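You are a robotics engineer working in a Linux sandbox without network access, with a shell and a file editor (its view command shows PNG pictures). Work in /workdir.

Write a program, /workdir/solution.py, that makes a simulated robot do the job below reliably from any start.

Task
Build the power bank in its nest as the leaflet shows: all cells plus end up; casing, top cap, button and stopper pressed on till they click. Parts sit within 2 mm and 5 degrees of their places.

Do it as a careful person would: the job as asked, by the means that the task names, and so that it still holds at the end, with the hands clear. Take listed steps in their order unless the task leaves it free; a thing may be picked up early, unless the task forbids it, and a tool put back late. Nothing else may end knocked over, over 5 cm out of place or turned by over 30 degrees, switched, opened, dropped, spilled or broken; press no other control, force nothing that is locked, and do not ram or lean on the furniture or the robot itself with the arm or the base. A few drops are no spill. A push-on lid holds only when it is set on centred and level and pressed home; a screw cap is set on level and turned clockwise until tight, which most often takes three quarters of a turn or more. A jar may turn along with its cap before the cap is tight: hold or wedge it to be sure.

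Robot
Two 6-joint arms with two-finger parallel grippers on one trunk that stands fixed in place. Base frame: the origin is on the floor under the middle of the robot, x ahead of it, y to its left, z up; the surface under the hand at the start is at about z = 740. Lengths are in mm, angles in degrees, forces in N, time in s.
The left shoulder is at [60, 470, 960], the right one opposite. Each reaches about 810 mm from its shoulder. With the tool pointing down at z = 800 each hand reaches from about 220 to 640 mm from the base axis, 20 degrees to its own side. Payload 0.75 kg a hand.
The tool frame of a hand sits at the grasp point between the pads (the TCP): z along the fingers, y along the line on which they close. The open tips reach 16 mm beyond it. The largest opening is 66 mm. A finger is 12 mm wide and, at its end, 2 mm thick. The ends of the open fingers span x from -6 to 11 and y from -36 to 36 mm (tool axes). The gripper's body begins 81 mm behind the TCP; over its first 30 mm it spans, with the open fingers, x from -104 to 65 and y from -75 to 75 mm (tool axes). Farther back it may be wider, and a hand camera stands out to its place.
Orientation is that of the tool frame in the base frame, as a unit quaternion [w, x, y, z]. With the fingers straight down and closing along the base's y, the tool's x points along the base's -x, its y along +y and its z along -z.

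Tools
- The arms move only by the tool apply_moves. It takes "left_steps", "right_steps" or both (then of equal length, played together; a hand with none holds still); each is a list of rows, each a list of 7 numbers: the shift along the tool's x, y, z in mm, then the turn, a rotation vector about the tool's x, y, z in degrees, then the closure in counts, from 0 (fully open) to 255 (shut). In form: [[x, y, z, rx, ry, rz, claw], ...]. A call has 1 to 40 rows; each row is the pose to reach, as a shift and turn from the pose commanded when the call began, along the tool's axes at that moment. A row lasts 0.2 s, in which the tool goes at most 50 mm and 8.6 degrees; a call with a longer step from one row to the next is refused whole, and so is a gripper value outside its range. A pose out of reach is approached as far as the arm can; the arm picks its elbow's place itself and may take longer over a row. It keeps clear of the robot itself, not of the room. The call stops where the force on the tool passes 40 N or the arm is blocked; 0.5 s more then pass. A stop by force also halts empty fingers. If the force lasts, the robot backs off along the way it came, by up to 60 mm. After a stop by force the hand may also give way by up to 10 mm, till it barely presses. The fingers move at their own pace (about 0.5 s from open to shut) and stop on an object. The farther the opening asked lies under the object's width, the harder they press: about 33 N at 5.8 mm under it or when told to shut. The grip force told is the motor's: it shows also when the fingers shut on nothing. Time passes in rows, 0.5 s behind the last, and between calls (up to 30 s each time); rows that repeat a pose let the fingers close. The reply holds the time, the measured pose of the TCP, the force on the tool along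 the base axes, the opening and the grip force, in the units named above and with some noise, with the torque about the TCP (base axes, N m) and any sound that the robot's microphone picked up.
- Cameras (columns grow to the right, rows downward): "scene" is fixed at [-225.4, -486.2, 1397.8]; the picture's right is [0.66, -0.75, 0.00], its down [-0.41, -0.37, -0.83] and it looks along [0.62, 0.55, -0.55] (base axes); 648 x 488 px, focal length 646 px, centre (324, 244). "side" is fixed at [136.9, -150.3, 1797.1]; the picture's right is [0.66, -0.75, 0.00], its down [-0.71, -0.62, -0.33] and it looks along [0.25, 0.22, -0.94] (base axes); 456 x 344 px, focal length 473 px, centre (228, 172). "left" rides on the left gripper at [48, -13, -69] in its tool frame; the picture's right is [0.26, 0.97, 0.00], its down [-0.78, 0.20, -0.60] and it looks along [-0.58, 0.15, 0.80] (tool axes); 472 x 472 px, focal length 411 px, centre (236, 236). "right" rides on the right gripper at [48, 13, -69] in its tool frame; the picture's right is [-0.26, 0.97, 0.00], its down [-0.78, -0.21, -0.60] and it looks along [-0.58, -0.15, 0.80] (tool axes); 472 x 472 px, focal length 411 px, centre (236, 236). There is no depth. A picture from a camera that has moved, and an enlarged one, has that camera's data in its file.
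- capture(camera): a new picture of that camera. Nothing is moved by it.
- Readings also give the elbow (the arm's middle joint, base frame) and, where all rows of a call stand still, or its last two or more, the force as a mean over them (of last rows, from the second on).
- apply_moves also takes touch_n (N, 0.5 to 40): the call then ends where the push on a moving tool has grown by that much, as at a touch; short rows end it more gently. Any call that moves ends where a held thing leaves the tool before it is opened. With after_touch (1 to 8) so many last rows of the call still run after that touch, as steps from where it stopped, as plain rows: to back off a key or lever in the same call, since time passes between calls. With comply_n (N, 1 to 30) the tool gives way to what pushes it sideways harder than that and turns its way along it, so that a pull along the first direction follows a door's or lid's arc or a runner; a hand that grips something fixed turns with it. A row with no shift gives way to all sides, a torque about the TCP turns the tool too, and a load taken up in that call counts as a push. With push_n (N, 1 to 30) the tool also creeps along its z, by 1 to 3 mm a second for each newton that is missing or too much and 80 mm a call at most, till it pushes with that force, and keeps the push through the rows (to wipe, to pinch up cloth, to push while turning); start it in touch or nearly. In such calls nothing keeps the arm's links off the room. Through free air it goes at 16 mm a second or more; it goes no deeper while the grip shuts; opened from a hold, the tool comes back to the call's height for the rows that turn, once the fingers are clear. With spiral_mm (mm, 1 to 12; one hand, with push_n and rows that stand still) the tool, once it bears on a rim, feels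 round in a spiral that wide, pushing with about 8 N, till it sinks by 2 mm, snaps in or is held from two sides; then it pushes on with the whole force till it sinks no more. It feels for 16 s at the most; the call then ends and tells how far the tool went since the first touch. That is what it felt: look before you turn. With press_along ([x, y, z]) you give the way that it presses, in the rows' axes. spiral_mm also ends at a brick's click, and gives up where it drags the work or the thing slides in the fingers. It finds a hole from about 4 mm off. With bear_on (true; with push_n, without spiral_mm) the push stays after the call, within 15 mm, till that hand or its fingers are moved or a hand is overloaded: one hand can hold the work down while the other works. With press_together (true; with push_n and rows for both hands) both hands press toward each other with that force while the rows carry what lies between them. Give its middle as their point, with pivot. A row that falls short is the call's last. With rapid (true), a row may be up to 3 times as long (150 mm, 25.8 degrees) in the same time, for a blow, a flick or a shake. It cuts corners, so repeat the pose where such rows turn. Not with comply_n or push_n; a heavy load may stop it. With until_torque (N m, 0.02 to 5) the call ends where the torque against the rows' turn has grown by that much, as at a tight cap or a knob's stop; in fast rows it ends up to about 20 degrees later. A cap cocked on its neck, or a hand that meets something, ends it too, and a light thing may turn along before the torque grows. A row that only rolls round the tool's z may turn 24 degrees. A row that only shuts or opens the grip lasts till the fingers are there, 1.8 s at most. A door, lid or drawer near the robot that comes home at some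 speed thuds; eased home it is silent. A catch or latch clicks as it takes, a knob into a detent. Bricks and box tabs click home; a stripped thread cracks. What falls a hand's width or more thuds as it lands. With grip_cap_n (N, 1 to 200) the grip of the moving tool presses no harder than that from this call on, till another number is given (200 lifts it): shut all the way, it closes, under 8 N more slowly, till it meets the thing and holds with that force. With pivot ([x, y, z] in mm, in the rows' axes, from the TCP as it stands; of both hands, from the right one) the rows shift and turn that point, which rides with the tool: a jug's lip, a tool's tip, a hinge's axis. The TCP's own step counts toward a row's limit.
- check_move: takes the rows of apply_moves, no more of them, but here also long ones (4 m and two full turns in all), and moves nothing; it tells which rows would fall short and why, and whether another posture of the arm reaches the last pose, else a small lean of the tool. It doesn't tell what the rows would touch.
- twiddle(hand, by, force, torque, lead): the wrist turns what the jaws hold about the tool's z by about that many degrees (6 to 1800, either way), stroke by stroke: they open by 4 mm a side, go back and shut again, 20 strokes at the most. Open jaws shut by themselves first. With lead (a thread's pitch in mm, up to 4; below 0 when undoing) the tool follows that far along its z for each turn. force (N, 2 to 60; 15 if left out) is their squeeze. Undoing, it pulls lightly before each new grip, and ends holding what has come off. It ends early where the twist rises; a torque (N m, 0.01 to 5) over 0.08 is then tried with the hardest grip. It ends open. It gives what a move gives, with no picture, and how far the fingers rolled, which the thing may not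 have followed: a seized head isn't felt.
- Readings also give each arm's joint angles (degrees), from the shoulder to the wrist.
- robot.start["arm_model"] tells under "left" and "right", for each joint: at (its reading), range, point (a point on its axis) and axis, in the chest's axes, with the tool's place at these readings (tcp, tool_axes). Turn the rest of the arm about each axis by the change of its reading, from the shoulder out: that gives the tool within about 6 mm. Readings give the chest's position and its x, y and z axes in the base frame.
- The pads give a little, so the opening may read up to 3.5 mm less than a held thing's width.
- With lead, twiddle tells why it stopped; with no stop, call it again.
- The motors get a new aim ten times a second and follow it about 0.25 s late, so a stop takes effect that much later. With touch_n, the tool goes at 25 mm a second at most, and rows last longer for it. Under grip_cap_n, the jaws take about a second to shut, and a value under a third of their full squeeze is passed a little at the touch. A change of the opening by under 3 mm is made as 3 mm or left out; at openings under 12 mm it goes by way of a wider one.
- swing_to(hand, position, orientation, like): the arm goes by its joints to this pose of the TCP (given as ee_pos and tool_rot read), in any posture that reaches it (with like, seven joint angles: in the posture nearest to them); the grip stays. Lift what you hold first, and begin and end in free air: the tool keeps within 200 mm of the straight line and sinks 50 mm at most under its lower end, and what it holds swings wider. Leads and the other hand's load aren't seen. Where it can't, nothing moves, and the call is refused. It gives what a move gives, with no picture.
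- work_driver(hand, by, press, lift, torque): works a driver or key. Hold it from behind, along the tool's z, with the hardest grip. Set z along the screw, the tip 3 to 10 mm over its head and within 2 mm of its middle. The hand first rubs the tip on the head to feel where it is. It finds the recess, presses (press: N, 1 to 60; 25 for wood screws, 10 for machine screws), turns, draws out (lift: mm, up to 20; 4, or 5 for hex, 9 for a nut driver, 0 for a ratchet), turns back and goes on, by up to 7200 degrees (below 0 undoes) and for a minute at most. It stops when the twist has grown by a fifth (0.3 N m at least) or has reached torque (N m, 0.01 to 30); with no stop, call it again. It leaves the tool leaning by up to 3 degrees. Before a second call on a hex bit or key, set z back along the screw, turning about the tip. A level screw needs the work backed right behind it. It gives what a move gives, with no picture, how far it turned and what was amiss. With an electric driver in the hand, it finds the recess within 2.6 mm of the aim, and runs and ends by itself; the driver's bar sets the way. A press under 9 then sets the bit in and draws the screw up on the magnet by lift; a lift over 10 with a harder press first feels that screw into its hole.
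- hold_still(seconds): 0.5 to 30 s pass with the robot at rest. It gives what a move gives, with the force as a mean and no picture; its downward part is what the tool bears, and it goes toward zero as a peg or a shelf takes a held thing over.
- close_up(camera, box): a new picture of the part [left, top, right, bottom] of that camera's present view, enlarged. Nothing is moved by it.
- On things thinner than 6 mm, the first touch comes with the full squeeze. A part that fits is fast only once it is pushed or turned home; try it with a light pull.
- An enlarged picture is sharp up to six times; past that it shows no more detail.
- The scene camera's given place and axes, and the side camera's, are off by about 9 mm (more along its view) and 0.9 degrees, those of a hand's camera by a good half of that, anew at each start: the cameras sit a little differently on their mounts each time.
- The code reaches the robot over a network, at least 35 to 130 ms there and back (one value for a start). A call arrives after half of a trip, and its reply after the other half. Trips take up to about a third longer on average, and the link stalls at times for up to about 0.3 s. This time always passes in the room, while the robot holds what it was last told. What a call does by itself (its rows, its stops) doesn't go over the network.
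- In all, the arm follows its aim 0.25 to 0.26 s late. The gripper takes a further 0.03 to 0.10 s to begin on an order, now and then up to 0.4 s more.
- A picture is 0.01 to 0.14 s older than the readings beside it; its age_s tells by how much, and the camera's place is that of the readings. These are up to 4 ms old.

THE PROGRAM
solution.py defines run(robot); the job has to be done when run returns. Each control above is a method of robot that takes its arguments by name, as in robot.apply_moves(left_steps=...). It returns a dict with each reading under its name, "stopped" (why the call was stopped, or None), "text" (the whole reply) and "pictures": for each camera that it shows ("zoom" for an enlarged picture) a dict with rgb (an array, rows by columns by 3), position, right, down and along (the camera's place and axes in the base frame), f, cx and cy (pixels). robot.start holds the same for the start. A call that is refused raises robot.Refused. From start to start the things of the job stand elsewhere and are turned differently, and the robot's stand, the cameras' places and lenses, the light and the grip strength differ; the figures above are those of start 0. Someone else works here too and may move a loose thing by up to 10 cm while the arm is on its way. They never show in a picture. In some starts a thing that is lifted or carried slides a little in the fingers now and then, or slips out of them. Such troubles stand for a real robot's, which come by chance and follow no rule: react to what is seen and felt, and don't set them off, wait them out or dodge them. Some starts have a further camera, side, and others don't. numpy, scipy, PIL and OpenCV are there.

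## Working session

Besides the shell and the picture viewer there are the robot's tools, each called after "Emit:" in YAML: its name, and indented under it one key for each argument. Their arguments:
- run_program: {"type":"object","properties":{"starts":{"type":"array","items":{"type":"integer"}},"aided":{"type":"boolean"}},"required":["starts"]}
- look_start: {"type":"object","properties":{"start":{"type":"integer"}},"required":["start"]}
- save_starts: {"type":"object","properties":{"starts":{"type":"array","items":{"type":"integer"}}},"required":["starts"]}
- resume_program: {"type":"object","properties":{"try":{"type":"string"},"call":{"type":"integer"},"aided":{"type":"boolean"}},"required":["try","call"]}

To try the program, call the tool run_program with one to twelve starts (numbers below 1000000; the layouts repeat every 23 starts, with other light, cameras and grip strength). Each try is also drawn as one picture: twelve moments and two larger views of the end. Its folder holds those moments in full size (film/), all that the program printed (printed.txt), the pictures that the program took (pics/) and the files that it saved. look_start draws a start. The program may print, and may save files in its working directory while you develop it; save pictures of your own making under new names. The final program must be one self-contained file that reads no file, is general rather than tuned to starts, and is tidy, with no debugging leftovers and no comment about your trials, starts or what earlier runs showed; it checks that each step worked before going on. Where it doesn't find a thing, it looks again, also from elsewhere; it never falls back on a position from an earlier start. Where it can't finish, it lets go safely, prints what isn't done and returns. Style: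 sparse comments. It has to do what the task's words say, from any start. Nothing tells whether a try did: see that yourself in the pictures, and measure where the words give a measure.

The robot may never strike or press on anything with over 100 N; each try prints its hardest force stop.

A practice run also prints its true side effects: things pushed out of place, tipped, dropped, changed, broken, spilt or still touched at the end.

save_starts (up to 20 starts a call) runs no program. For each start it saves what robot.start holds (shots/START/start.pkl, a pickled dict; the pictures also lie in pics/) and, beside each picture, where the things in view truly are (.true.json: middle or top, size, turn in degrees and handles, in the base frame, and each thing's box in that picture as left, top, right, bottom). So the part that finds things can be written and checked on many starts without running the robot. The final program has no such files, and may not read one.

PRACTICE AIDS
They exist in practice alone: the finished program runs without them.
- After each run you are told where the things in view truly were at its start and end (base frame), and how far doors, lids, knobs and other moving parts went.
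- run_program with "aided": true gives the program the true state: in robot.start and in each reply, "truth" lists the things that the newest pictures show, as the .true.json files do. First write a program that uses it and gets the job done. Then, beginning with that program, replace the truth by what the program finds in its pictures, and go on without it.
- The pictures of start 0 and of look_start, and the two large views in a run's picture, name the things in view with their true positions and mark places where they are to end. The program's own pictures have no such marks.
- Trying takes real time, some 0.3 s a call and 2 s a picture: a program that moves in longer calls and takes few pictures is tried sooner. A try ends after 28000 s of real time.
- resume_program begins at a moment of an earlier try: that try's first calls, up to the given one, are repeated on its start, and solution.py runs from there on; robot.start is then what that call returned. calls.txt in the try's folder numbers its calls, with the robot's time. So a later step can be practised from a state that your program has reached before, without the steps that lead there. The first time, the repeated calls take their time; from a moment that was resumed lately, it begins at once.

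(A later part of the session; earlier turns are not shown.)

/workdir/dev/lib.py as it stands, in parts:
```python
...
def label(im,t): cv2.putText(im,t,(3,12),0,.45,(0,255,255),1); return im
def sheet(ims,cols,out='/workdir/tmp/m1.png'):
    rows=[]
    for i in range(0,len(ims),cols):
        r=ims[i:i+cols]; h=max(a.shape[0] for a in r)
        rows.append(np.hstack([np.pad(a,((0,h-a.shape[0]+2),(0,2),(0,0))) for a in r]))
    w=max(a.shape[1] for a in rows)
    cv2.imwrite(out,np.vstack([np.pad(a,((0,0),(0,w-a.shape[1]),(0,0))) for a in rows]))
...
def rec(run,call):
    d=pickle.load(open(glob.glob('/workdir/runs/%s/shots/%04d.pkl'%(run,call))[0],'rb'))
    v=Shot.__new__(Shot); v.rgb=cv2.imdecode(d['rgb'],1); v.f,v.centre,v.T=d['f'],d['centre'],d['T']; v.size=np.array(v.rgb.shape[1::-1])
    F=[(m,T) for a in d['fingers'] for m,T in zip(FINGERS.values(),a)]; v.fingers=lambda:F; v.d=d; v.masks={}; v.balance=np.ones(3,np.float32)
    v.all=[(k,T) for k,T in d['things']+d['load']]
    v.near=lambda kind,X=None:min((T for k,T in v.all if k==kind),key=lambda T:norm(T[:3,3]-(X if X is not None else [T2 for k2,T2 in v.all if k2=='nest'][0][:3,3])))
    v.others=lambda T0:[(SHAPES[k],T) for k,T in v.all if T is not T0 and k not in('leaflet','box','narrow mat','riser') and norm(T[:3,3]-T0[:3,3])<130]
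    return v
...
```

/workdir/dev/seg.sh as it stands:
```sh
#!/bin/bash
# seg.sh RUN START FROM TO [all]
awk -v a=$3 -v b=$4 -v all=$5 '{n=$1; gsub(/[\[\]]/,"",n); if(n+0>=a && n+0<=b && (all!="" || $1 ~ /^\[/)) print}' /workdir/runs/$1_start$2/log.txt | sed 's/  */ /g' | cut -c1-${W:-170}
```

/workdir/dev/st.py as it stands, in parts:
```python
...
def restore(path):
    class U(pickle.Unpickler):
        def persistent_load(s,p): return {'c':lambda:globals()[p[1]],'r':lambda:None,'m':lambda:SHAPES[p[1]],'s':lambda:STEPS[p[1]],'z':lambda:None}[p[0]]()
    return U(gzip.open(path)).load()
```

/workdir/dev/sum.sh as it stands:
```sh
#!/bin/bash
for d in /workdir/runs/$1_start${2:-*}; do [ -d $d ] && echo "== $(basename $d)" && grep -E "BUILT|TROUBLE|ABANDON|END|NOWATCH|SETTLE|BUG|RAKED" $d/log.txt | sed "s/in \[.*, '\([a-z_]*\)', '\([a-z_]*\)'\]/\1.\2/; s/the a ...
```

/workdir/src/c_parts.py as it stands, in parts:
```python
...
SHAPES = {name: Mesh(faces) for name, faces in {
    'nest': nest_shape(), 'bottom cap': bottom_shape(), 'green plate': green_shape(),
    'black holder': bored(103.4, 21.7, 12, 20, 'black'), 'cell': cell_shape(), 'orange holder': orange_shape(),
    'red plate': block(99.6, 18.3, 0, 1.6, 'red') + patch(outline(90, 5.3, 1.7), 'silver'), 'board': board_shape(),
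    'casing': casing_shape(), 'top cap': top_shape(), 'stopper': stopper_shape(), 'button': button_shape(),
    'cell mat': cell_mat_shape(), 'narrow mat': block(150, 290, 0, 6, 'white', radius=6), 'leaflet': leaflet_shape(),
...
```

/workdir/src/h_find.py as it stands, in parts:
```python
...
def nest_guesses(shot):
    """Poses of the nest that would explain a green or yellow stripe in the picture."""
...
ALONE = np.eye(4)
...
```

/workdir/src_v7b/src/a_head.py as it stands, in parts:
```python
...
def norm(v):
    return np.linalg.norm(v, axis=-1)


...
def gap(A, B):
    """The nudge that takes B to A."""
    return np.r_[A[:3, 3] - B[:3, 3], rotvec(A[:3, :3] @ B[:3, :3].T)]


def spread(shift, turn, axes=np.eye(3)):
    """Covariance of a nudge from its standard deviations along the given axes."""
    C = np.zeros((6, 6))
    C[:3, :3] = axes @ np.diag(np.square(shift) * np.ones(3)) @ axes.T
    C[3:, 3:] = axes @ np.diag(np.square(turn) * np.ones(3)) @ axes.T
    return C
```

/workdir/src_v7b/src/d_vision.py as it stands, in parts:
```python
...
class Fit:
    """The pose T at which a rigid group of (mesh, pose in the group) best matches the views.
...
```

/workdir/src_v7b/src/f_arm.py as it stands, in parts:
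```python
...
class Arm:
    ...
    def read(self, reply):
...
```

```bash
cd /workdir; cp -r src src_v8; dev/sum.sh 038; grep -c snap runs/038_start*/log.txt; grep -l "pop" runs/038_start*/log.txt
```

```text
== 038_start102
   [40] TROUBLE Trouble('the nest could not be seen well enough') in ['survey', 'calibrate']
   [77] TROUBLE Trouble('the nest could not be seen well enough') in ['survey', 'calibrate']
   [115] TROUBLE Trouble('the nest could not be seen well enough') in ['survey', 'calibrate']
   [152] TROUBLE Trouble('the nest could not be seen well enough') in ['survey', 'calibrate']
   [190] TROUBLE Trouble('the nest could not be seen well enough') in ['survey', 'calibrate']
   [227] TROUBLE Trouble('the nest could not be seen well enough') in ['survey', 'calibrate']
[376]bot [418]gre [454]bla [484]cel [518]cel [545]cel [578]cel [615]cel [647]ora [679]red [712]boa [803]cas [865]top [916]but [961]sto 
   [962] END 15 sim 1364 real 1987
== 038_start103
   [49] TROUBLE Lost('the button is not where it was') examine_small.lose
[135]bot [179]gre [213]bla [248]cel [287]cel [321]cel [350]cel [394]cel [430]ora [462]red [496]SETTLE [513]boa [597]cas [666]top [711]but [756]sto 
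   [757] END 15 sim 1072 real 1662
== 038_start105
[85]bot [131]gre [165]bla [199]cel [227]cel [262]cel [300]cel [332]cel [363]ora [430]red [463]boa [556]cas [610]top [659]but [704]sto 
   [705] END 15 sim 952 real 1539
== 038_start106
[119]bot [177]gre [215]bla [247]cel [279]cel [314]cel [369]cel [435]cel [470]ora [502]red [539]boa [623]cas [679]top 
   [684] TROUBLE Lost('the button is not where it was') pick.lose
   [708] TROUBLE Lost('no button is in sight') in ['choose']
   [731] TROUBLE Lost('no button is in sight') in ['choose']
   [754] TROUBLE Lost('no button is in sight') in ['choose']
   [777] TROUBLE Lost('no button is in sight') in ['choose']
   [800] TROUBLE Lost('no button is in sight') in ['choose']
   [823] TROUBLE Lost('no button is in sight') in ['choose']
   [846] TROUBLE Lost('no button is in sight') in ['choose']
   [869] TROUBLE Lost('no button is in sight') in ['choose']
   [892] TROUBLE Lost('no button is in sight') in ['choose']
   [920] TROUBLE Lost('the button is not where it was') in ['choose', 'lose']
   [943] TROUBLE Lost('no button is in sight') in ['choose']
   [943] END 13 sim 1298 real 2014
== 038_start87
   [87] TROUBLE Lost('the bottom cap is not where it was') grasp.lose
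[136]bot [172]gre [205]bla [239]cel [271]cel [301]cel [333]cel [364]cel [397]ora [430]red [471]boa [567]cas [614]top [658]but [700]sto 
   [701] END 15 sim 978 real 1501
== 038_start92
   [68] TROUBLE Trouble('STOP row 17 (left hand): the held thing left the tool; the commanded pose is now the measured one') follow.s
   [69] TROUBLE DROPPED bottom cap
   [92] TROUBLE UPSET bottom cap [356.  137.1 746.9] yaw 45.6 tilt 179.4
[164]bot 
   [195] TROUBLE Trouble('STOP row 3 (left hand): the held thing left the tool; the commanded pose is now the measured one') follow.s
   [197] TROUBLE DROPPED green plate
[230]gre [271]bla [307]cel [343]cel [378]cel [417]cel [475]cel [507]ora 
   [521] TROUBLE Trouble('STOP row 7 (right hand): the held thing left the tool; the commanded pose is now the measured one') follow.
   [522] TROUBLE DROPPED red plate
[602]red [633]boa [743]cas 
   [859] TROUBLE Trouble('the top cap does not go in') work.enter
[917]top [971]but [1023]sto 
   [1024] END 15 sim 1443 real 2264
== 038_start93
[113]bot [172]gre [210]bla [241]cel [270]cel [301]cel [337]cel [369]cel [407]ora [438]red [470]boa 
   [479] TROUBLE Lost('the casing is not where it was') pick.lose
[601]cas [667]top [714]but [761]sto 
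   [762] END 15 sim 1022 real 1597
== 038_start94
[133]bot [167]gre [205]bla [237]cel [279]cel [308]cel [340]cel [400]cel [433]ora [469]red [503]boa [585]cas [640]top [684]but [731]sto 
   [732] END 15 sim 1043 real 1661
== 038_start96
[120]bot [158]gre [200]bla [241]cel [273]cel [305]cel [341]cel [384]cel [419]ora [476]red [509]boa [598]cas [654]top [708]but [786]sto 
   [787] END 15 sim 1118 real 1811
== 038_start97
[114]bot [152]gre [189]bla [223]cel [254]cel [285]cel [323]cel [351]cel [393]ora [447]red [481]boa [553]cas [599]top [665]but [715]sto 
   [716] END 15 sim 1019 real 1542
== 038_start98
[88]bot [148]gre [187]bla [217]cel [248]cel [278]cel [308]cel [338]cel [371]ora [404]red [435]boa [537]cas [605]top 
   [719] TROUBLE Trouble('the button does not go in') work.enter
[721]ABANDON 
   [724] TROUBLE DROPPED button
   [749] TROUBLE Lost('no button is in sight') in ['choose']
[850]but [903]sto 
   [904] END 15 sim 1242 real 2116
== 038_start99
[133]bot [171]gre [202]bla [253]cel [287]cel [316]cel [349]cel [400]cel [433]ora [480]red [514]boa [588]cas [653]top [697]but [751]sto 
   [752] END 15 sim 1081 real 1721
runs/038_start102/log.txt:4
runs/038_start103/log.txt:4
runs/038_start105/log.txt:4
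runs/038_start106/log.txt:2
runs/038_start87/log.txt:4
runs/038_start92/log.txt:4
runs/038_start93/log.txt:4
runs/038_start94/log.txt:4
runs/038_start96/log.txt:4
runs/038_start97/log.txt:4
runs/038_start98/log.txt:4
runs/038_start99/log.txt:4
```

```bash
cd /workdir; grep -n "snap\|PRESSED\|SEEN\|ENTERED\|LOWERED\|TROUBLE\|SHOVE\|PICK\|AUDIT\|STOCK\|EXAMINED" runs/038_start98/log.txt | awk -F'[][]' '1' | sed -n '/PICK top cap/,$p' | cut -c1-190 | head -60
```

```text
664:[537] PICK top cap right cost 7.9 ASIDE [390.  62. 740.] at [12.  0.  6.] z [-0.5   0.   -0.87] 43.0 43.0
692:[562] PICK top cap left cost 3.7 last at [0.  0.  6.4] z [ 0.57 -0.   -0.82] 43.0 43.0
728:[590] LOWERED top cap True [3.4 3.1 3.8 3.5]
729:[590] ENTERED top cap 5.2 [3.4 3.1 3.8 3.5] low 1.7
734:[595] SEEN top cap z [1.8 1.4 1.7 1.3] xy [[-0.0, 0.5], [-0.1, 0.7]] TRUE [540, 25, 838] yaw -90 tilt 0
744:   603 t846 l n2 [541.1, 33.4, 863.2] F [1.0, -0.8, 1.1] w 0.0 23.7  EXTRA heard: snap
746:[604] PRESSED top cap True
749:[605] PICK button right cost 2.8 last at [-1.   0.   6.9] z [-0.5   0.   -0.87] 26.8 26.8
885:[719] TROUBLE Trouble('the button does not go in') in ['deliver', 'run', 'work', 'enter']
892:[724] TROUBLE DROPPED button
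897:[730] AUDIT 13 []
905:[749] STOCK 1 stopper [567 114 745] 90
906:[749] TROUBLE Lost('no button is in sight') in ['choose']
909:[753] AUDIT 13 []
917:[772] STOCK 2 stopper [567 114 745] 90; button [462 -40 746] 49
921:[777] EXAMINED button [458.7 -39.8 746.9] yaw 49.0 tilt 90.0 TRUE [459, -40, 746] yaw -130 tilt 90
922:[777] PICK button left cost 7.5 ASIDE [430. 192. 746.] at [-1.7  0.   9.6] z [-0.87  0.    0.5 ] 26.8 26.8
953:[807] EXAMINED button [424.8 188.5 745.8] yaw -42.0 tilt 90.0 TRUE [425, 188, 746] yaw 135 tilt 90
954:[807] PICK button left cost 3.2 last at [-1.4  0.   7.2] z [-0.71  0.   -0.71] 26.8 26.8
987:[833] LOWERED button True [3.2]
988:[833] ENTERED button 4.9 [3.2] low 0.3
993:[838] SEEN button z [2.5] xy [[-0.4, -0.9], [-0.4, -0.9]] TRUE [539, -7, 845] yaw -130 tilt 0
1004:   848 t1167 r n4 [538.2, -8.4, 868.3] F [5.3, 5.7, 6.8] w 0.0 23.0  EXTRA heard: snap
1006:[849] PRESSED button True
1009:[850] PICK stopper left cost 5.8 last at [-0.  -1.6  7.4] z [-0.   -0.79 -0.61] 31.1 31.1
1053:[884] LOWERED stopper True [3.2]
1054:[884] ENTERED stopper 5.2 [3.2] low 1.1
1059:[889] SEEN stopper z [2.9] xy [[-0.3, -1.3], [-0.3, -1.3]] TRUE [539, 53, 845] yaw 89 tilt 0
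1074:   901 t1236 l n4 [540.5, 51.5, 870.6] F [8.4, -6.3, 14.1] w 0.0 23.5  EXTRA heard: snap
1076:[902] PRESSED stopper True
```

```bash
cd /workdir; grep -n "button\|thud" runs/038_start106/log.txt | sed 's/STOCK.*\(button[^;]*\).*/STOCK \1/' | cut -c1-200 | head -30; grep "STOCK" runs/038_start106/log.txt | tail -12 | cut -c1-150; ls runs/038_start106 runs/038_start106/film
```

```text
23:[44] STOCK button [ 571 -115  745] 1
31:[54] EXAMINED button [ 570.5 -114.7  745.8] yaw -129.0 tilt 0.0 TRUE [572, -109, 746] yaw 147 tilt 0
823:[679] PICK button right cost 3.0 last at [1.  0.  6.9] z [ 0.5   0.   -0.87] 26.8 26.8
826:[682] locate button s0.82 n82 moved [-0.1  0.2 -0.9 -0.6  1.   0. ] [ 570.5 -114.5  744.9] yaw 66.0 tilt 1.2 TRUE [572, -109, 746] yaw 147 tilt 0
828:[684] TROUBLE Lost('the button is not where it was') in ['fetch', 'pick', 'lose']
841:[708] TROUBLE Lost('no button is in sight') in ['choose']
853:[731] TROUBLE Lost('no button is in sight') in ['choose']
865:[754] TROUBLE Lost('no button is in sight') in ['choose']
877:[777] TROUBLE Lost('no button is in sight') in ['choose']
889:[800] TROUBLE Lost('no button is in sight') in ['choose']
901:[823] TROUBLE Lost('no button is in sight') in ['choose']
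913:[846] TROUBLE Lost('no button is in sight') in ['choose']
925:[869] TROUBLE Lost('no button is in sight') in ['choose']
937:[892] TROUBLE Lost('no button is in sight') in ['choose']
948:[915] STOCK button [581 -52 748] 173
952:[920] EXAMINED button [579.5 -53.  746. ] yaw 176.0 tilt 90.0 TRUE [580, -47, 747] yaw 172 tilt 90
953:[920] TROUBLE Lost('the button is not where it was') in ['choose', 'lose']
965:[943] TROUBLE Lost('no button is in sight') in ['choose']
[44] STOCK 15 red plate [ 488 -255  754] 0; green plate [365 229 755] 1; top cap [ 325 -113  749] 4; stopper [514 -62 751] 2; bottom cap [333  24 745]
[708] STOCK 1 stopper [ 385 -262  751] 0
[731] STOCK 1 stopper [ 385 -262  751] 0
[754] STOCK 1 stopper [ 385 -262  751] 0
[777] STOCK 1 stopper [ 385 -262  751] 0
[800] STOCK 1 stopper [ 385 -262  751] 0
[823] STOCK 1 stopper [ 385 -262  751] 0
[846] STOCK 1 stopper [ 385 -262  751] 0
[869] STOCK 1 stopper [ 385 -262  751] 0
[892] STOCK 1 stopper [ 385 -262  751] 0
[915] STOCK 2 stopper [ 385 -262  751] 0; button [581 -52 748] 173
[943] STOCK 1 stopper [ 385 -262  751] 0
runs/038_start106:
calls.txt
film
film.png
log.txt
pics
printed.txt
shots
solution.py
st

runs/038_start106/film:
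00_0s.png
01_38s.png
02_82s.png
03_147s.png
04_219s.png
05_306s.png
06_434s.png
07_602s.png
08_827s.png
09_968s.png
10_1131s.png
11_1298s.png
```

View /workdir/runs/038_start106/film.png

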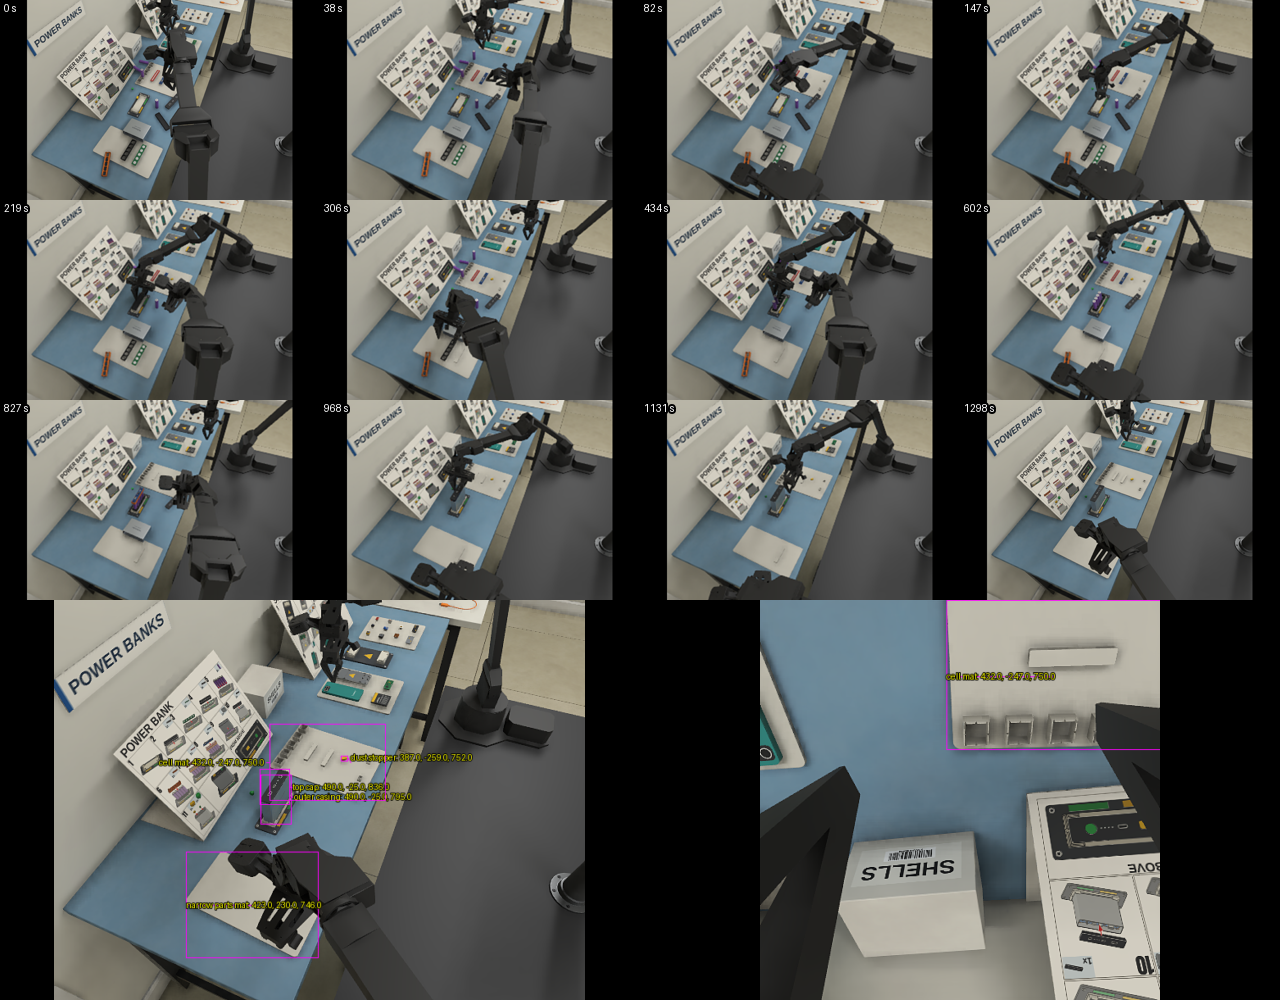

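```bash
cd /workdir; W=170 dev/seg.sh 038 106 679 686 all; W=170 dev/seg.sh 038 98 594 606 all; python3 dev/sv.py 038_start106:682 038_start106:684 038_start106:917 038_start106:920 2>&1 | tail -3; cat dev/sv.py | head -20
```

```text
 679 t1013 r n6 [489.8, -42.3, 895.1] F [8.6, 7.6, -0.8] w 0.0 25.3 
[679] BUILT top cap 13 sim 1013 real 1622 cpu 98 mem 259
[679] PICK button right cost 3.0 last at [1. 0. 6.9] z [ 0.5 0. -0.87] 26.8 26.8
 680 t1020 r n33 [522.2, -121.8, 826.3] F [0.8, 0.5, 1.8] w 66.0 0.0 
 681 t1021 r n0 [522.0, -121.6, 826.3] F [1.2, 1.7, -0.8] w 66.0 0.0 
[682] locate button s0.82 n82 moved [-0.1 0.2 -0.9 -0.6 1. 0. ] [ 570.5 -114.5 744.9] yaw 66.0 tilt 1.2 TRUE [572, -109, 746] yaw 147 tilt 0
 683 t1023 r n6 [567.1, -123.6, 784.2] F [-7.0, -3.0, 1.8] w 66.0 0.0 
[684] TROUBLE Lost('the button is not where it was') in ['fetch', 'pick', 'lose']
 685 t1028 l n15 [415.4, 46.6, 887.9] F [-4.4, 4.3, 0.6] w 66.0 0.0 
[595] stack 2 s0.69 n173 guide [-0.3 -0.9 -0.1] [-0. -0.1 0. ] l [ 0.4 -0.2 0.4 0.2 -0. 0. ] r [-0.1 0.1 -0.1 -0. 0.1 -0.1]
[595] SEEN top cap z [1.8 1.4 1.7 1.3] xy [[-0.0, 0.5], [-0.1, 0.7]] TRUE [540, 25, 838] yaw -90 tilt 0
 596 t839 r n16 [251.0, -429.5, 990.2] F [4.3, 1.2, 2.0] w 65.9 0.0 
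 597 t841 l n5 [541.2, 32.9, 880.2] F [-6.7, 4.9, -0.3] w 65.9 0.0 
 598 t842 l n0 [540.8, 33.3, 880.3] F [-6.3, 4.7, -2.7] w 65.9 0.1 
[599] stack 1 s0.00 n0 guide [-0.3 -0.9 -0.1] [-0. -0.1 0. ] l [ 0.4 -0.5 0.5 0.2 0. 0. ]
 600 t843 l n1 [540.4, 33.7, 880.7] F [-2.9, 1.3, -1.7] w 0.0 23.2 {'grip_cap_n': 200}
 601 t844 l n4 [541.5, 34.1, 865.9] F [2.5, -1.3, 2.8] w 0.0 23.4 
[601] DIP
 602 t845 l n2 [540.8, 34.0, 863.5] F [-6.8, 3.7, 0.3] w 0.0 22.9 
[602] DIP
 603 t846 l n2 [541.1, 33.4, 863.2] F [1.0, -0.8, 1.1] w 0.0 23.7 EXTRA heard: snap
 604 t847 l n4 [541.2, 33.4, 863.0] F [-3.0, 2.6, 2.8] w 0.0 22.9 
[604] PRESSED top cap True
 605 t849 l n6 [536.3, 53.4, 898.0] F [10.1, -6.9, -1.4] w 0.0 23.5 
[605] BUILT top cap 13 sim 849 real 1413 cpu 79 mem 256
[605] PICK button right cost 2.8 last at [-1. 0. 6.9] z [-0.5 0. -0.87] 26.8 26.8
 606 t854 r n22 [512.8, -279.1, 826.7] F [-4.8, -3.9, 1.3] w 65.9 0.0 
import sys; sys.path.insert(0,'/workdir/dev')
from lib import *
ims=[]
for a in sys.argv[1:]:
    run,c=a.split(':')
    have=sorted(int(os.path.basename(f)[:4]) for f in glob.glob('/workdir/runs/%s/shots/*.pkl'%run))
    for k in [h for h in have if h<=int(c)][-2:]:
        v=rec(run,k); im=np.ascontiguousarray(v.rgb[...,::-1]); im=cv2.resize(im,(300,300))
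        ims.append(label(im,'%s %d'%(run[-7:],k)))
sheet(ims,4)
```

```bash
cd /workdir; for s in 92 93 94 96 97 98 99 102 103 105 87; do echo "== $s"; awk '/SEEN top cap/{f=1} f{print} /BUILT top cap/{f=0}' runs/038_start$s/log.txt | grep -v "DIP\|stack" | tail -12 | cut -c1-120 | awk '{ if ($1 ~ /^\[/) printf "%s %s| ", $2,$5; else {match($0,/[0-9.]+\] F \[[^]]*\]/); s=substr($0,RSTART,RLENGTH); n=split(s,a,/[] ,[]+/); printf "%s/%s%s  ", a[1], a[5], ($0 ~ /snap/ ? "*SNAP*" : "")} }'; echo; done
```

```text
== 92
878.4/-1.2  877.8/0.5  877.8/0.4  863.7/2.6  859.8/-1.1  859.3/2.6  859.0/10.9  858.1/17.4*SNAP*  858.2/5.0  PRESSED True| 899.1/-2.5  BUILT 13| 
== 93
876.3/0.7  876.8/-1.4  863.8/2.3  862.9/-2.1  860.2/1.5  860.1/4.5  859.8/5.6  858.2/17.2*SNAP*  858.5/6.5  PRESSED True| 897.3/-3.4  BUILT 13| 
== 94
866.4/0.8  863.6/0.4  863.6/1.6  859.3/3.1  858.1/17.5  857.4/22.1  857.1/31.4  857.0/32.7  857.8/5.0  PRESSED False| 896.7/-3.3*SNAP*  BUILT 13| 
== 96
862.0/1.8  867.9/-2.5  869.0/-1.0  STEER | 868.4/1.8  863.7/1.6  859.8/13.6  858.7/25.4*SNAP*  859.2/7.2  PRESSED True| 898.2/-2.5  BUILT 13| 
== 97
854.8/-1.6  855.6/-1.7  854.0/1.8  852.4/3.5  852.4/2.8  852.1/7.8  851.9/15.9  851.2/24.0*SNAP*  851.2/7.5  PRESSED True| 888.9/-3.6  BUILT 13| 
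== 98
SEEN z| 990.2/2.0  880.2/-0.3  880.3/-2.7  880.7/-1.7  865.9/2.8  863.5/0.3  863.2/1.1*SNAP*  863.0/2.8  PRESSED True| 898.0/-1.4  BUILT 13| 
== 99
860.5/0.6  858.6/0.1  858.0/2.2  857.5/10.0  856.1/16.4  856.0/18.3  855.6/30.6  855.5/35.6  856.5/2.7  PRESSED False| 896.0/-3.0*SNAP*  BUILT 13| 
== 102
864.1/2.1  865.7/-3.1  865.2/0.9  861.6/7.3  860.0/13.1  859.7/22.0  859.8/22.2  859.5/36.0  860.7/4.0  PRESSED False| 900.3/-2.9*SNAP*  BUILT 13| 
== 103
859.9/0.0  857.0/0.2  856.9/3.7  856.6/8.4  855.5/14.6  855.4/24.5  855.3/31.0  855.3/26.8  855.6/3.7  PRESSED False| 893.9/-3.2*SNAP*  BUILT 13| 
== 105
873.7/-1.9  874.1/-0.4  860.1/1.6  861.6/0.8  858.3/1.8  858.1/2.7  857.3/9.0  856.3/13.2*SNAP*  856.8/4.7  PRESSED True| 894.0/-0.9  BUILT 13| 
== 87
873.8/-1.4  859.4/1.7  861.0/-0.6  861.7/0.2  861.3/-1.0  860.4/1.1  856.2/9.8  854.8/15.8*SNAP*  855.1/6.7  PRESSED True| 893.6/-1.1  BUILT 13| 
```

```bash
cd /workdir; ls runs/038_start98/shots | tail -8 | tr '\n' ' '; ls runs/038_start97/shots | tail -5| tr '\n' ' '; grep -n "snap" runs/038_start98/log.txt | cut -c1-150; W=150 dev/seg.sh 038 98 520 538 all | grep -v DIP | tail -32; python3 - <<'EOF'
exec(open('/workdir/dev/lib.py').read())
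ims=[]
for run,cs in (('038_start98',(595,889)),('038_start97',(None,))):
    have=sorted(int(os.path.basename(f)[:4]) for f in glob.glob('/workdir/runs/%s/shots/*.pkl'%run))
    for c in cs:
        k=c or have[-2]; v=rec(run,k); im=np.ascontiguousarray(v.rgb[...,::-1]); im=(255*(im/255.)**.6).astype(np.uint8); ims.append(label(cv2.resize(im,(600,600)),'%s %d'%(run,k)))
sheet(ims,3)
EOF
```

```text
0874.pkl 0877.pkl 0878.pkl 0882.pkl 0883.pkl 0888.pkl 0889.pkl 0893.pkl 0690.pkl 0691.pkl 0697.pkl 0698.pkl 0702.pkl 658:   534 t756 l n4 [543.0, 41.0, 837.9] F [12.7, -9.3, 20.7] w 28.1 29.9  EXTRA heard: snap
744:   603 t846 l n2 [541.1, 33.4, 863.2] F [1.0, -0.8, 1.1] w 0.0 23.7  EXTRA heard: snap
1004:   848 t1167 r n4 [538.2, -8.4, 868.3] F [5.3, 5.7, 6.8] w 0.0 23.0  EXTRA heard: snap
1074:   901 t1236 l n4 [540.5, 51.5, 870.6] F [8.4, -6.3, 14.1] w 0.0 23.5  EXTRA heard: snap
[520] locate casing s0.45 n572 moved [ 0.6 -0.6 1.4 -0.6 -0.3 0.4] [538.5 24.4 810.3] yaw 90.3 tilt 3.3 TRUE [539, 23, 811] yaw 90 tilt 3
[520] stack 2 s0.60 n356 guide [-0.3 -1.4 0. ] [ 0.1 -0.2 0.3] l [-0.8 -0.5 0.6 -0.1 -0.1 0. ] r [-0.8 -0.1 0.5 -0. 0.1 -0.1]
[520] LOOK casing h [12.4 12. 18.5 18.1] off [[-0.8, -0.5], [1.2, 0.9]]
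 521 t740 l n6 [543.2, 40.5, 845.6] F [2.6, -2.0, 0.4] w 28.1 30.2 
 522 t741 l n1 [543.1, 40.0, 845.8] F [1.0, -1.4, -1.3] w 28.1 29.8 
 523 t742 l n1 [543.0, 39.2, 846.6] F [1.3, -0.1, -0.7] w 28.1 29.8 
 524 t742 l n1 [543.1, 39.2, 846.7] F [1.4, -0.5, -0.9] w 28.1 29.7 
 525 t744 l n4 [543.3, 38.9, 845.2] F [-6.6, 2.4, 4.4] w 28.1 29.6 
 526 t745 l n4 [543.2, 39.0, 844.7] F [-0.4, -1.2, 4.2] w 28.1 29.7 
 527 t748 l n10 [543.1, 40.8, 842.3] F [-4.9, 1.5, 1.6] w 28.1 29.9 
 528 t750 l n10 [543.2, 41.2, 841.5] F [1.2, -0.6, 2.7] w 28.1 30.1 
[530] locate casing s0.54 n576 moved [-0.5 -0.1 -1.2 -1. 0.2 -0.1] [538.4 27.4 798.2] yaw 90.2 tilt 0.2 TRUE [539, 26, 798] yaw 90 tilt 1
[530] stack 2 s0.59 n289 guide [-0.4 -1.3 0. ] [ 0. -0.2 0.1] l [-0.2 -0.4 0.3 -0.1 -0.2 0.1] r [-0.8 -0.2 0.5 -0. 0.1 -0.1]
[530] LOOK casing h [3.5 3.4 2.8 2.7] off [[-0.9, -1.0], [0.2, 0.5]]
 531 t752 l n3 [543.2, 41.2, 840.7] F [-3.1, 2.0, 1.9] w 28.1 30.3 
[531] LOWERED casing True [2.9 2.8 1.9 1.7]
[531] ENTERED casing 7 [2.9 2.8 1.9 1.7] low 0.0
 532 t753 l n4 [543.3, 41.3, 839.4] F [1.9, -2.4, 5.5] w 28.1 30.0 
 533 t755 l n4 [543.2, 41.1, 839.2] F [12.0, -9.2, 14.6] w 28.1 30.0 
 534 t756 l n4 [543.0, 41.0, 837.9] F [12.7, -9.3, 20.7] w 28.1 29.9 EXTRA heard: snap
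 535 t757 l n4 [543.0, 40.8, 838.3] F [3.9, -1.5, 4.5] w 28.1 29.7 
[535] PRESSED casing True
 536 t758 l n1 [542.8, 41.1, 837.6] F [3.0, -2.1, 1.1] w 42.1 0.1 
 537 t760 l n5 [543.7, 69.1, 866.7] F [9.6, -5.8, -2.7] w 42.1 0.1 
[537] BUILT casing 12 sim 760 real 1286 cpu 70 mem 256
[537] PICK top cap right cost 7.9 ASIDE [390. 62. 740.] at [12. 0. 6.] z [-0.5 0. -0.87] 43.0 43.0
 538 t767 l n17 [249.5, 424.1, 992.5] F [3.7, -1.5, 0.7] w 65.9 0.1 
```

View /workdir/tmp/m1.png

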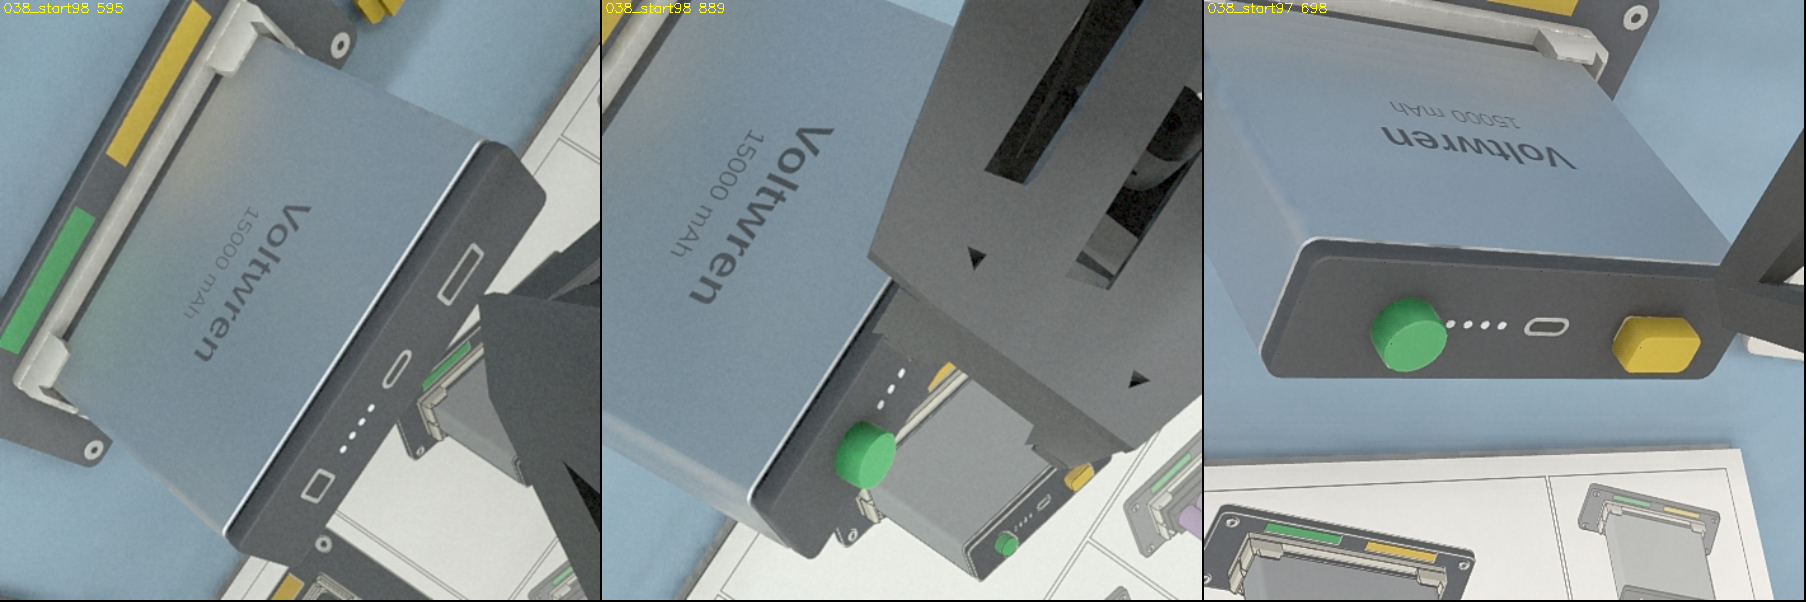

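```bash
cd /workdir; cat src/g_calib.py | sed -n 30,90p; ls runs/038_start102/shots | head -60 | tr '\n' ' '; python3 - <<'EOF'
exec(open('/workdir/dev/lib.py').read())
ims=[]
run='038_start102'
have=sorted(int(os.path.basename(f)[:4]) for f in glob.glob('/workdir/runs/%s/shots/*.pkl'%run))
for k in [h for h in have if 20<h<=41]+[h for h in have if 250<h<=275][:6]:
    v=rec(run,k); im=np.ascontiguousarray(v.rgb[...,::-1]); ims.append(label(cv2.resize(im,(330,330)),'%d'%k))
sheet(ims,5)
EOF
```

```text
def both(R):
    return np.kron(np.eye(2), R)


class Sighting:
    """A thing's pose as one shot gave it, in the camera's axes."""

    def __init__(self, shot, thing, fit):
        self.shot, self.thing, self.M = shot, thing, inv(shot.T) @ fit.T
        R = both(shot.T[:3, :3])
        self.weight = R.T @ fit.info @ np.linalg.inv(np.eye(6) + MODEL_ERROR @ fit.info) @ R


def calibrate(arms, sightings, anchors):
    """Finds the arms' errors and the poses of the things seen; anchors maps a thing to its prior (pose, covariance)."""
    things = list(anchors)
    size = 36 + 6 * len(things)
    for turn in range(6):
        H, g = np.zeros((size, size)), np.zeros(size)
        H[:36, :36] = np.diag(np.tile(ERROR_SIZES, 2) ** -2.0)
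        g[:36] = -H[:36, :36] @ np.concatenate([arm.error for arm in arms])
        for k, thing in enumerate(things):
            own = slice(36 + 6 * k, 42 + 6 * k)
            H[own, own] = np.linalg.inv(anchors[thing][1])
            g[own] = H[own, own] @ gap(anchors[thing][0], thing.T)
        for s in sightings:
            s.shot.place()
            seen, R = s.shot.T @ s.M, both(s.shot.T[:3, :3])
            r, W = gap(s.thing.T, seen), R @ s.weight @ R.T
            s.misfit = r @ W @ r
            if turn:
                W = W / (1 + s.misfit / (300 / 3 ** min(turn, 3)))
            J = np.c_[s.shot.arm.sway(s.shot.q, seen[:3, 3]), -np.eye(6)]
            at = np.r_[18 * arms.index(s.shot.arm) + np.arange(18), 36 + 6 * things.index(s.thing) + np.arange(6)]
            H[np.ix_(at, at)] += J.T @ W @ J
            g[at] += J.T @ W @ r
        C = np.linalg.inv(H)
        step = C @ g
        for k, arm in enumerate(arms):
            own = slice(18 * k, 18 * k + 18)
            arm.error, arm.doubt = arm.error + step[own], C[own, own]
        for k, thing in enumerate(things):
            own = slice(36 + 6 * k, 42 + 6 * k)
            thing.T, thing.cov = nudged(thing.T, step[own]), C[own, own]


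def view_doubt(shot, X):
    """Covariance of where a shot puts a thing at X, from what is unknown about its arm."""
    J = shot.arm.sway(shot.q, X)
    return J @ shot.arm.doubt @ J.T + MODEL_ERROR
0005.pkl 0006.pkl 0008.pkl 0009.pkl 0011.pkl 0012.pkl 0014.pkl 0015.pkl 0017.pkl 0018.pkl 0020.pkl 0021.pkl 0023.pkl 0026.pkl 0028.pkl 0030.pkl 0032.pkl 0034.pkl 0036.pkl 0038.pkl 0040.pkl 0043.pkl 0044.pkl 0046.pkl 0047.pkl 0049.pkl 0050.pkl 0052.pkl 0053.pkl 0055.pkl 0056.pkl 0058.pkl 0059.pkl 0061.pkl 0063.pkl 0065.pkl 0067.pkl 0069.pkl 0071.pkl 0073.pkl 0075.pkl 0077.pkl 0080.pkl 0081.pkl 0083.pkl 0084.pkl 0086.pkl 0087.pkl 0089.pkl 0090.pkl 0092.pkl 0093.pkl 0095.pkl 0096.pkl 0098.pkl 0101.pkl 0103.pkl 0105.pkl 0107.pkl 0109.pkl 
```

View /workdir/tmp/m1.png

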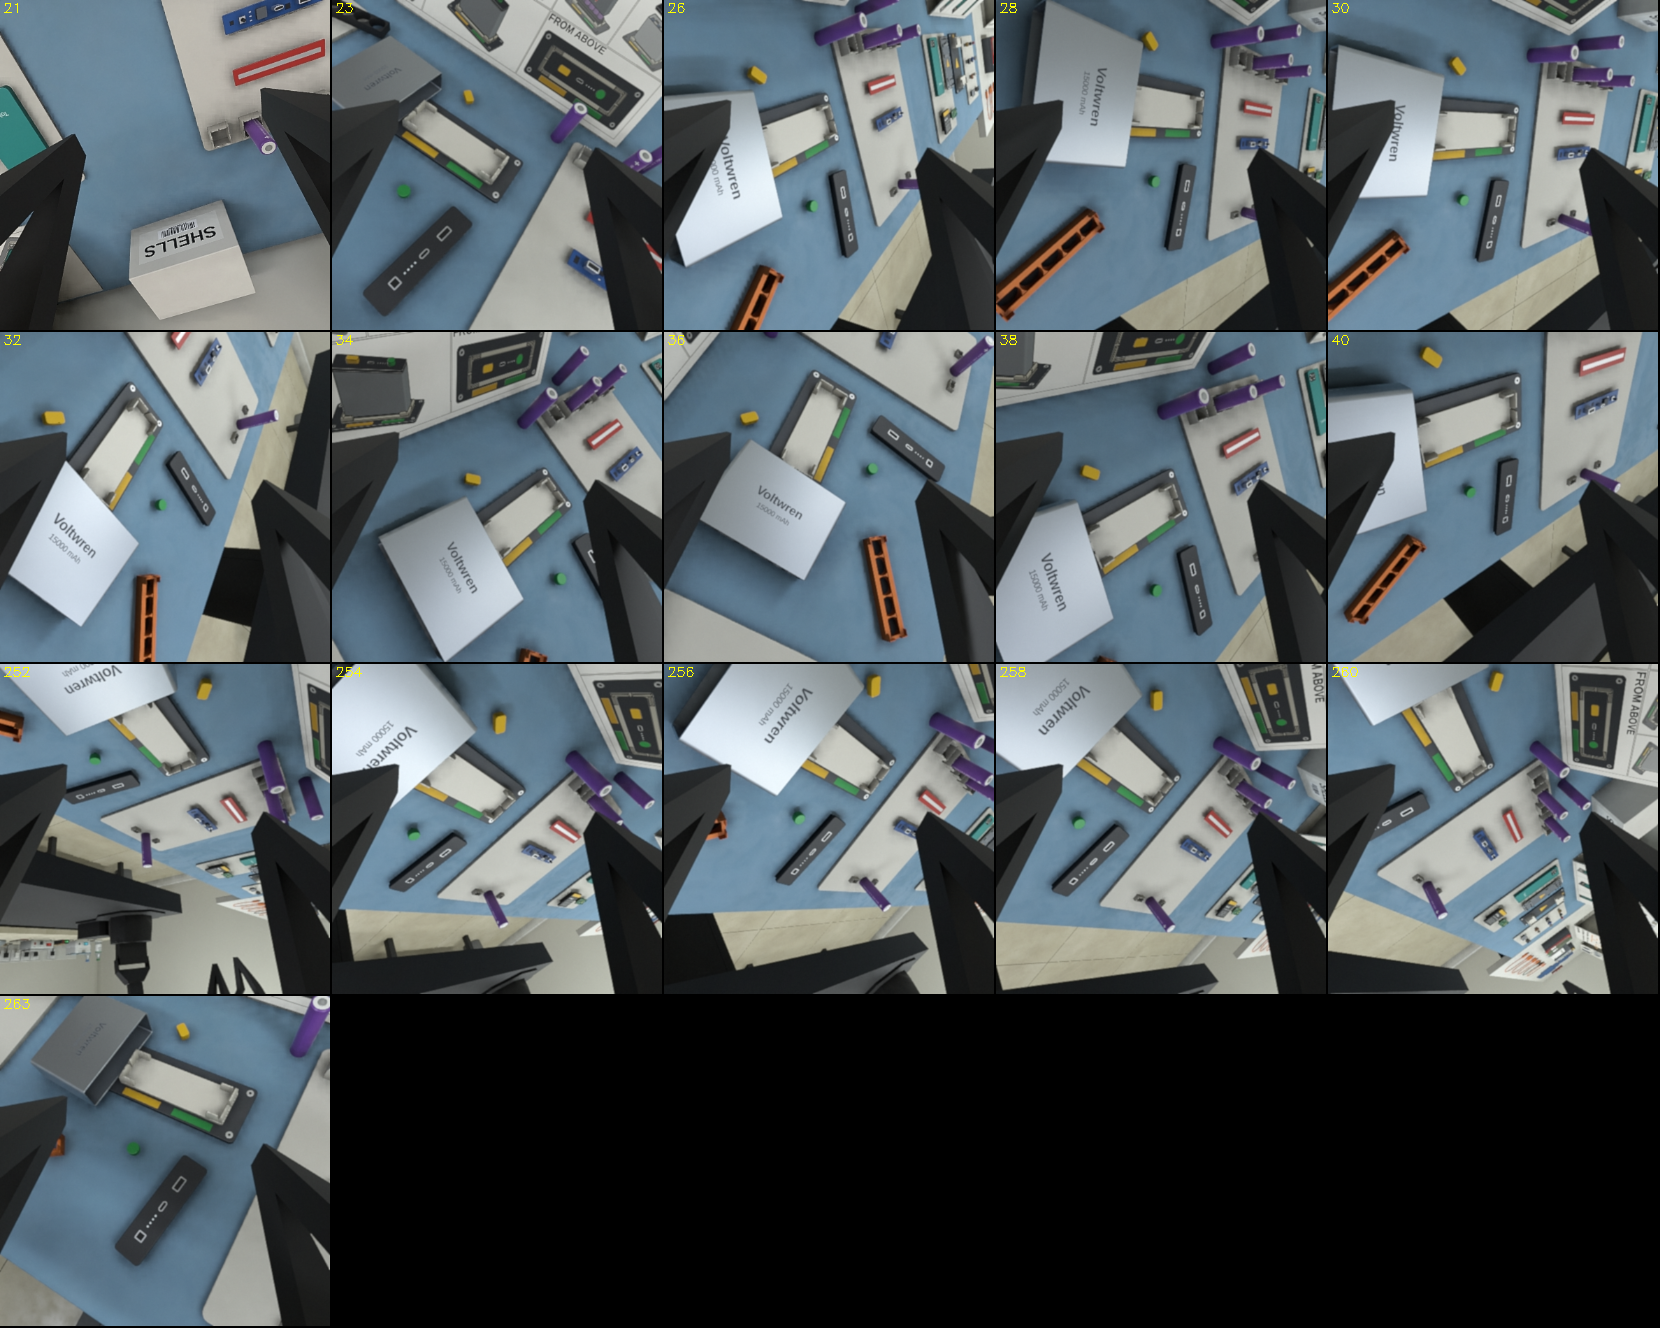

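```bash
cd /workdir; grep -n "^class Fit" -A62 src/d_vision.py; cat > dev/t_nest.py <<'EOF'
exec(open('/workdir/dev/st.py').read())
run='038_start102'
j=restore(sorted(glob.glob('/workdir/runs/%s/st/*.pkl'%run))[9]); N=j.nest.T
have=sorted(int(os.path.basename(f)[:4]) for f in glob.glob('/workdir/runs/%s/shots/*.pkl'%run))
for k in [h for h in have if 20<h<=41 or 60<h<78 or 250<h<=275]:
    v=rec(run,k); out=[]
    tries=[(T,spread((4,4,10),2.5)) for T in nest_guesses(v) if norm(gap(T,N)[:2])<70]+[(N,spread(3,1))]
    for T,cov in tries:
        f=Fit([v],[(SHAPES['nest'],ALONE)],T,cov,rounds=5); out.append('%.2f/%d %s'%(f.score,f.points,gap(f.T,N)[:3].round()))
    print(k,v.d['arm'],*out)
EOF
OMP_NUM_THREADS=1 timeout 200 python3 dev/t_nest.py | cut -c1-170
```

```text
171:class Fit:
172-    """The pose T at which a rigid group of (mesh, pose in the group) best matches the views.
173-
174-    cov is the covariance of the guess; others are (mesh, pose) that may hide the group.
175-    score is the share of expected edge points found, info what the pictures alone tell about T.
176-    """
177-
178-    def __init__(self, views, group, guess, cov, others=(), count=300, rounds=4):
179-        self.T, self.score, self.points, self.info = guess, 0.0, 0, np.zeros((6, 6))
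180-        prior, search = np.linalg.inv(cov), cov
181-        for _ in range(rounds):
182-            bodies = [(mesh, self.T @ local) for mesh, local in group]
183-            rows = []
184-            for view in views:
185-                X, u, n, steps, _ = visible_edges(view, bodies, [*others, *view.fingers()], count)
186-                if len(X):
187-                    J = edge_jacobian(view, X, n, self.T[:3, 3])
188-                    sigma = np.percentile(np.sqrt(np.sum(J @ search * J, 1)), 90)
189-                    reach = int(np.clip(2.5 * sigma + 2, 4, 45))
190-                    rows.append((J, *edge_candidates(view, u, n, steps, reach), np.full(len(J), reach)))
191-            if sum(len(r[0]) for r in rows) < 12:
192-                self.score, self.points = 0.0, 0
193-                return
194-            J, offset, score, reach = (np.concatenate(x) for x in zip(*rows))
195-            step = self.settle(J, offset, score, reach.max(), search, prior, gap(self.T, guess))
196-            self.T = nudged(self.T, step)
197-            motion = np.abs(J @ step).max()
198-            if motion < 1.0:
199-                break
200-            search = np.linalg.inv(prior + J.T @ J / len(J) / min(0.4 * motion + 0.7, 6) ** 2)
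201-
202-    def settle(self, J, offset, score, reach, search, prior, past):
203-        # Edges of a rare direction, such as a long part's ends, get as much say as all the others.
204-        leverage = np.sum(J @ np.linalg.inv(J.T @ J + np.linalg.inv(search) * len(J) / 4) * J, 1)
205-        say = leverage / leverage.sum() / 2 + 0.5 / len(J)
206-        d = np.zeros((1, 6))
207-        width = max(reach / 6, 1.2)
208-        if reach > 5:
209-            some = np.unique(np.searchsorted(np.cumsum(say), (np.arange(160) + 0.5) / 160))
210-            t = np.arange(-reach - 1, reach + 2)
211-            root = np.linalg.cholesky(search).T
212-            for sigma, scale, kept in ((width, 1.2, 20), (max(width / 2, 1.0), 0.4, 8)):
213-                table = (score[some, None] * np.exp(-0.5 * ((t[:, None] - offset[some, None]) / sigma) ** 2)).max(-1)
214-                table[:, [0, -1]] = 0
215-                tries = np.r_[d, np.resize(d, SCATTER.shape) + SCATTER @ root * scale]
216-                at = np.clip(np.rint(tries @ J[some].T).astype(int) + reach + 1, 0, len(t) - 1)
217-                d = tries[np.argsort(-table[np.arange(len(table)), at].sum(1))[:kept]]
218-            d = np.r_[d, np.zeros((1, 6))]
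219-        sigmas = np.r_[np.geomspace(max(0.7 * width, 1.3), 0.7, 4 if reach <= 5 else 7), 0.6, 0.6]
220-        d, found, H = match_edges(J, offset, score, d, prior, past, sigmas, 0.5)
221-        best = np.argmax(found @ say * min(len(J), 80) - 0.5 * np.sum((past + d) @ prior * (past + d), 1))
222-        self.score, self.points, self.info = found[best] @ say, len(J), H[best]
223-        return d[best]
224-
21 right 0.00/0 [0. 0. 0.]
23 left 0.51/460 [ -7.  -3. -10.] 0.51/460 [ -6.  -3. -10.] 0.14/459 [ 1. -3.  3.]
26 left 0.33/391 [ 1.  0. -3.] 0.35/394 [ 1.  0. -3.] 0.34/386 [ 1.  1. -2.]
28 left 0.34/455 [1. 4. 2.] 0.34/454 [1. 4. 2.] 0.33/454 [1. 4. 2.]
30 left 0.36/425 [ 1.  1. -1.] 0.37/451 [ 1.  1. -1.] 0.37/455 [ 1.  1. -1.]
32 left 0.36/436 [ 1.  1. -2.] 0.36/439 [ 1.  0. -2.] 0.36/439 [ 1.  0. -1.]
34 left 0.37/432 [ 1.  1. -1.] 0.38/455 [ 1.  1. -1.] 0.38/456 [ 1.  1. -1.]
36 left 0.41/455 [ 2.  1. -1.] 0.42/453 [ 2.  1. -1.] 0.40/459 [ 2.  1. -1.]
38 left 0.35/466 [ 0. -1. -3.] 0.35/466 [ 0. -1. -3.] 0.35/476 [ 1. -1. -2.]
40 left 0.38/433 [ 1.  2. -1.] 0.38/435 [ 1.  1. -1.] 0.38/436 [ 1.  1. -1.]
61 left 0.49/464 [ -9.  -5. -11.] 0.50/459 [ -9.  -5. -11.] 0.14/456 [-2. -5.  2.]
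63 left 0.43/470 [ 2. -1.  0.] 0.43/467 [ 2. -1.  0.] 0.42/469 [ 2. -1.  1.]
65 left 0.29/436 [ 1.  1. -2.] 0.30/429 [ 0. -2. -3.] 0.28/434 [ 1.  1. -1.]
67 left 0.31/450 [ 1. -0. -2.] 0.31/450 [ 1. -2. -2.] 0.30/450 [ 1. -1. -1.]
69 left 0.30/452 [ 0.  1. -0.] 0.30/448 [-0.  1. -1.]
71 left 0.39/399 [-1.  1.  1.] 0.38/405 [-1.  1.  1.] 0.38/406 [-1.  1.  1.]
73 left 0.34/474 [ 0.  1. -0.] 0.34/469 [ 0. -0. -1.] 0.34/467 [0. 1. 0.]
75 left 0.39/428 [-0. -2. -2.] 0.39/426 [-0. -2. -2.] 0.39/430 [ 0. -2. -2.]
77 left 0.34/469 [ 1. -1. -2.] 0.34/470 [ 1. -1. -2.] 0.34/465 [ 1. -0. -1.]
252 left 0.32/421 [ 2. -1.  0.] 0.31/426 [ 2. -2.  0.] 0.31/425 [ 2. -2.  1.]
254 left 0.33/407 [ 2. -2. -1.] 0.33/408 [ 2. -3. -1.] 0.33/407 [ 2. -1. -0.]
256 left 0.31/448 [3. 1. 2.] 0.31/449 [3. 0. 1.] 0.31/453 [3. 1. 2.]
258 left 0.35/470 [3. 2. 3.] 0.36/465 [3. 2. 3.] 0.35/466 [3. 1. 3.]
260 left 0.47/417 [2. 1. 3.] 0.47/417 [2. 2. 3.] 0.47/394 [2. 1. 3.]
263 left 0.48/465 [ 2.  0. -0.] 0.48/465 [ 2.  0. -0.] 0.48/463 [ 2.  0. -0.]
266 left 0.40/463 [ 1. -0. -1.] 0.38/471 [ 1. -0. -1.] 0.40/460 [ 1. -0. -0.]
268 right 0.54/352 [ 1. 11.  5.] 0.37/364 [2. 1. 4.]
270 right 0.56/408 [-6.  4. -2.] 0.56/411 [-6.  4. -2.] 0.56/405 [-6.  4. -1.]
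272 right 0.52/504 [1. 1. 0.] 0.52/503 [1. 1. 0.] 0.52/503 [1. 1. 0.]
274 right 0.56/483 [-1.  1. -1.] 0.57/482 [-0.  1. -1.] 0.57/481 [-0.  1. -1.]
```

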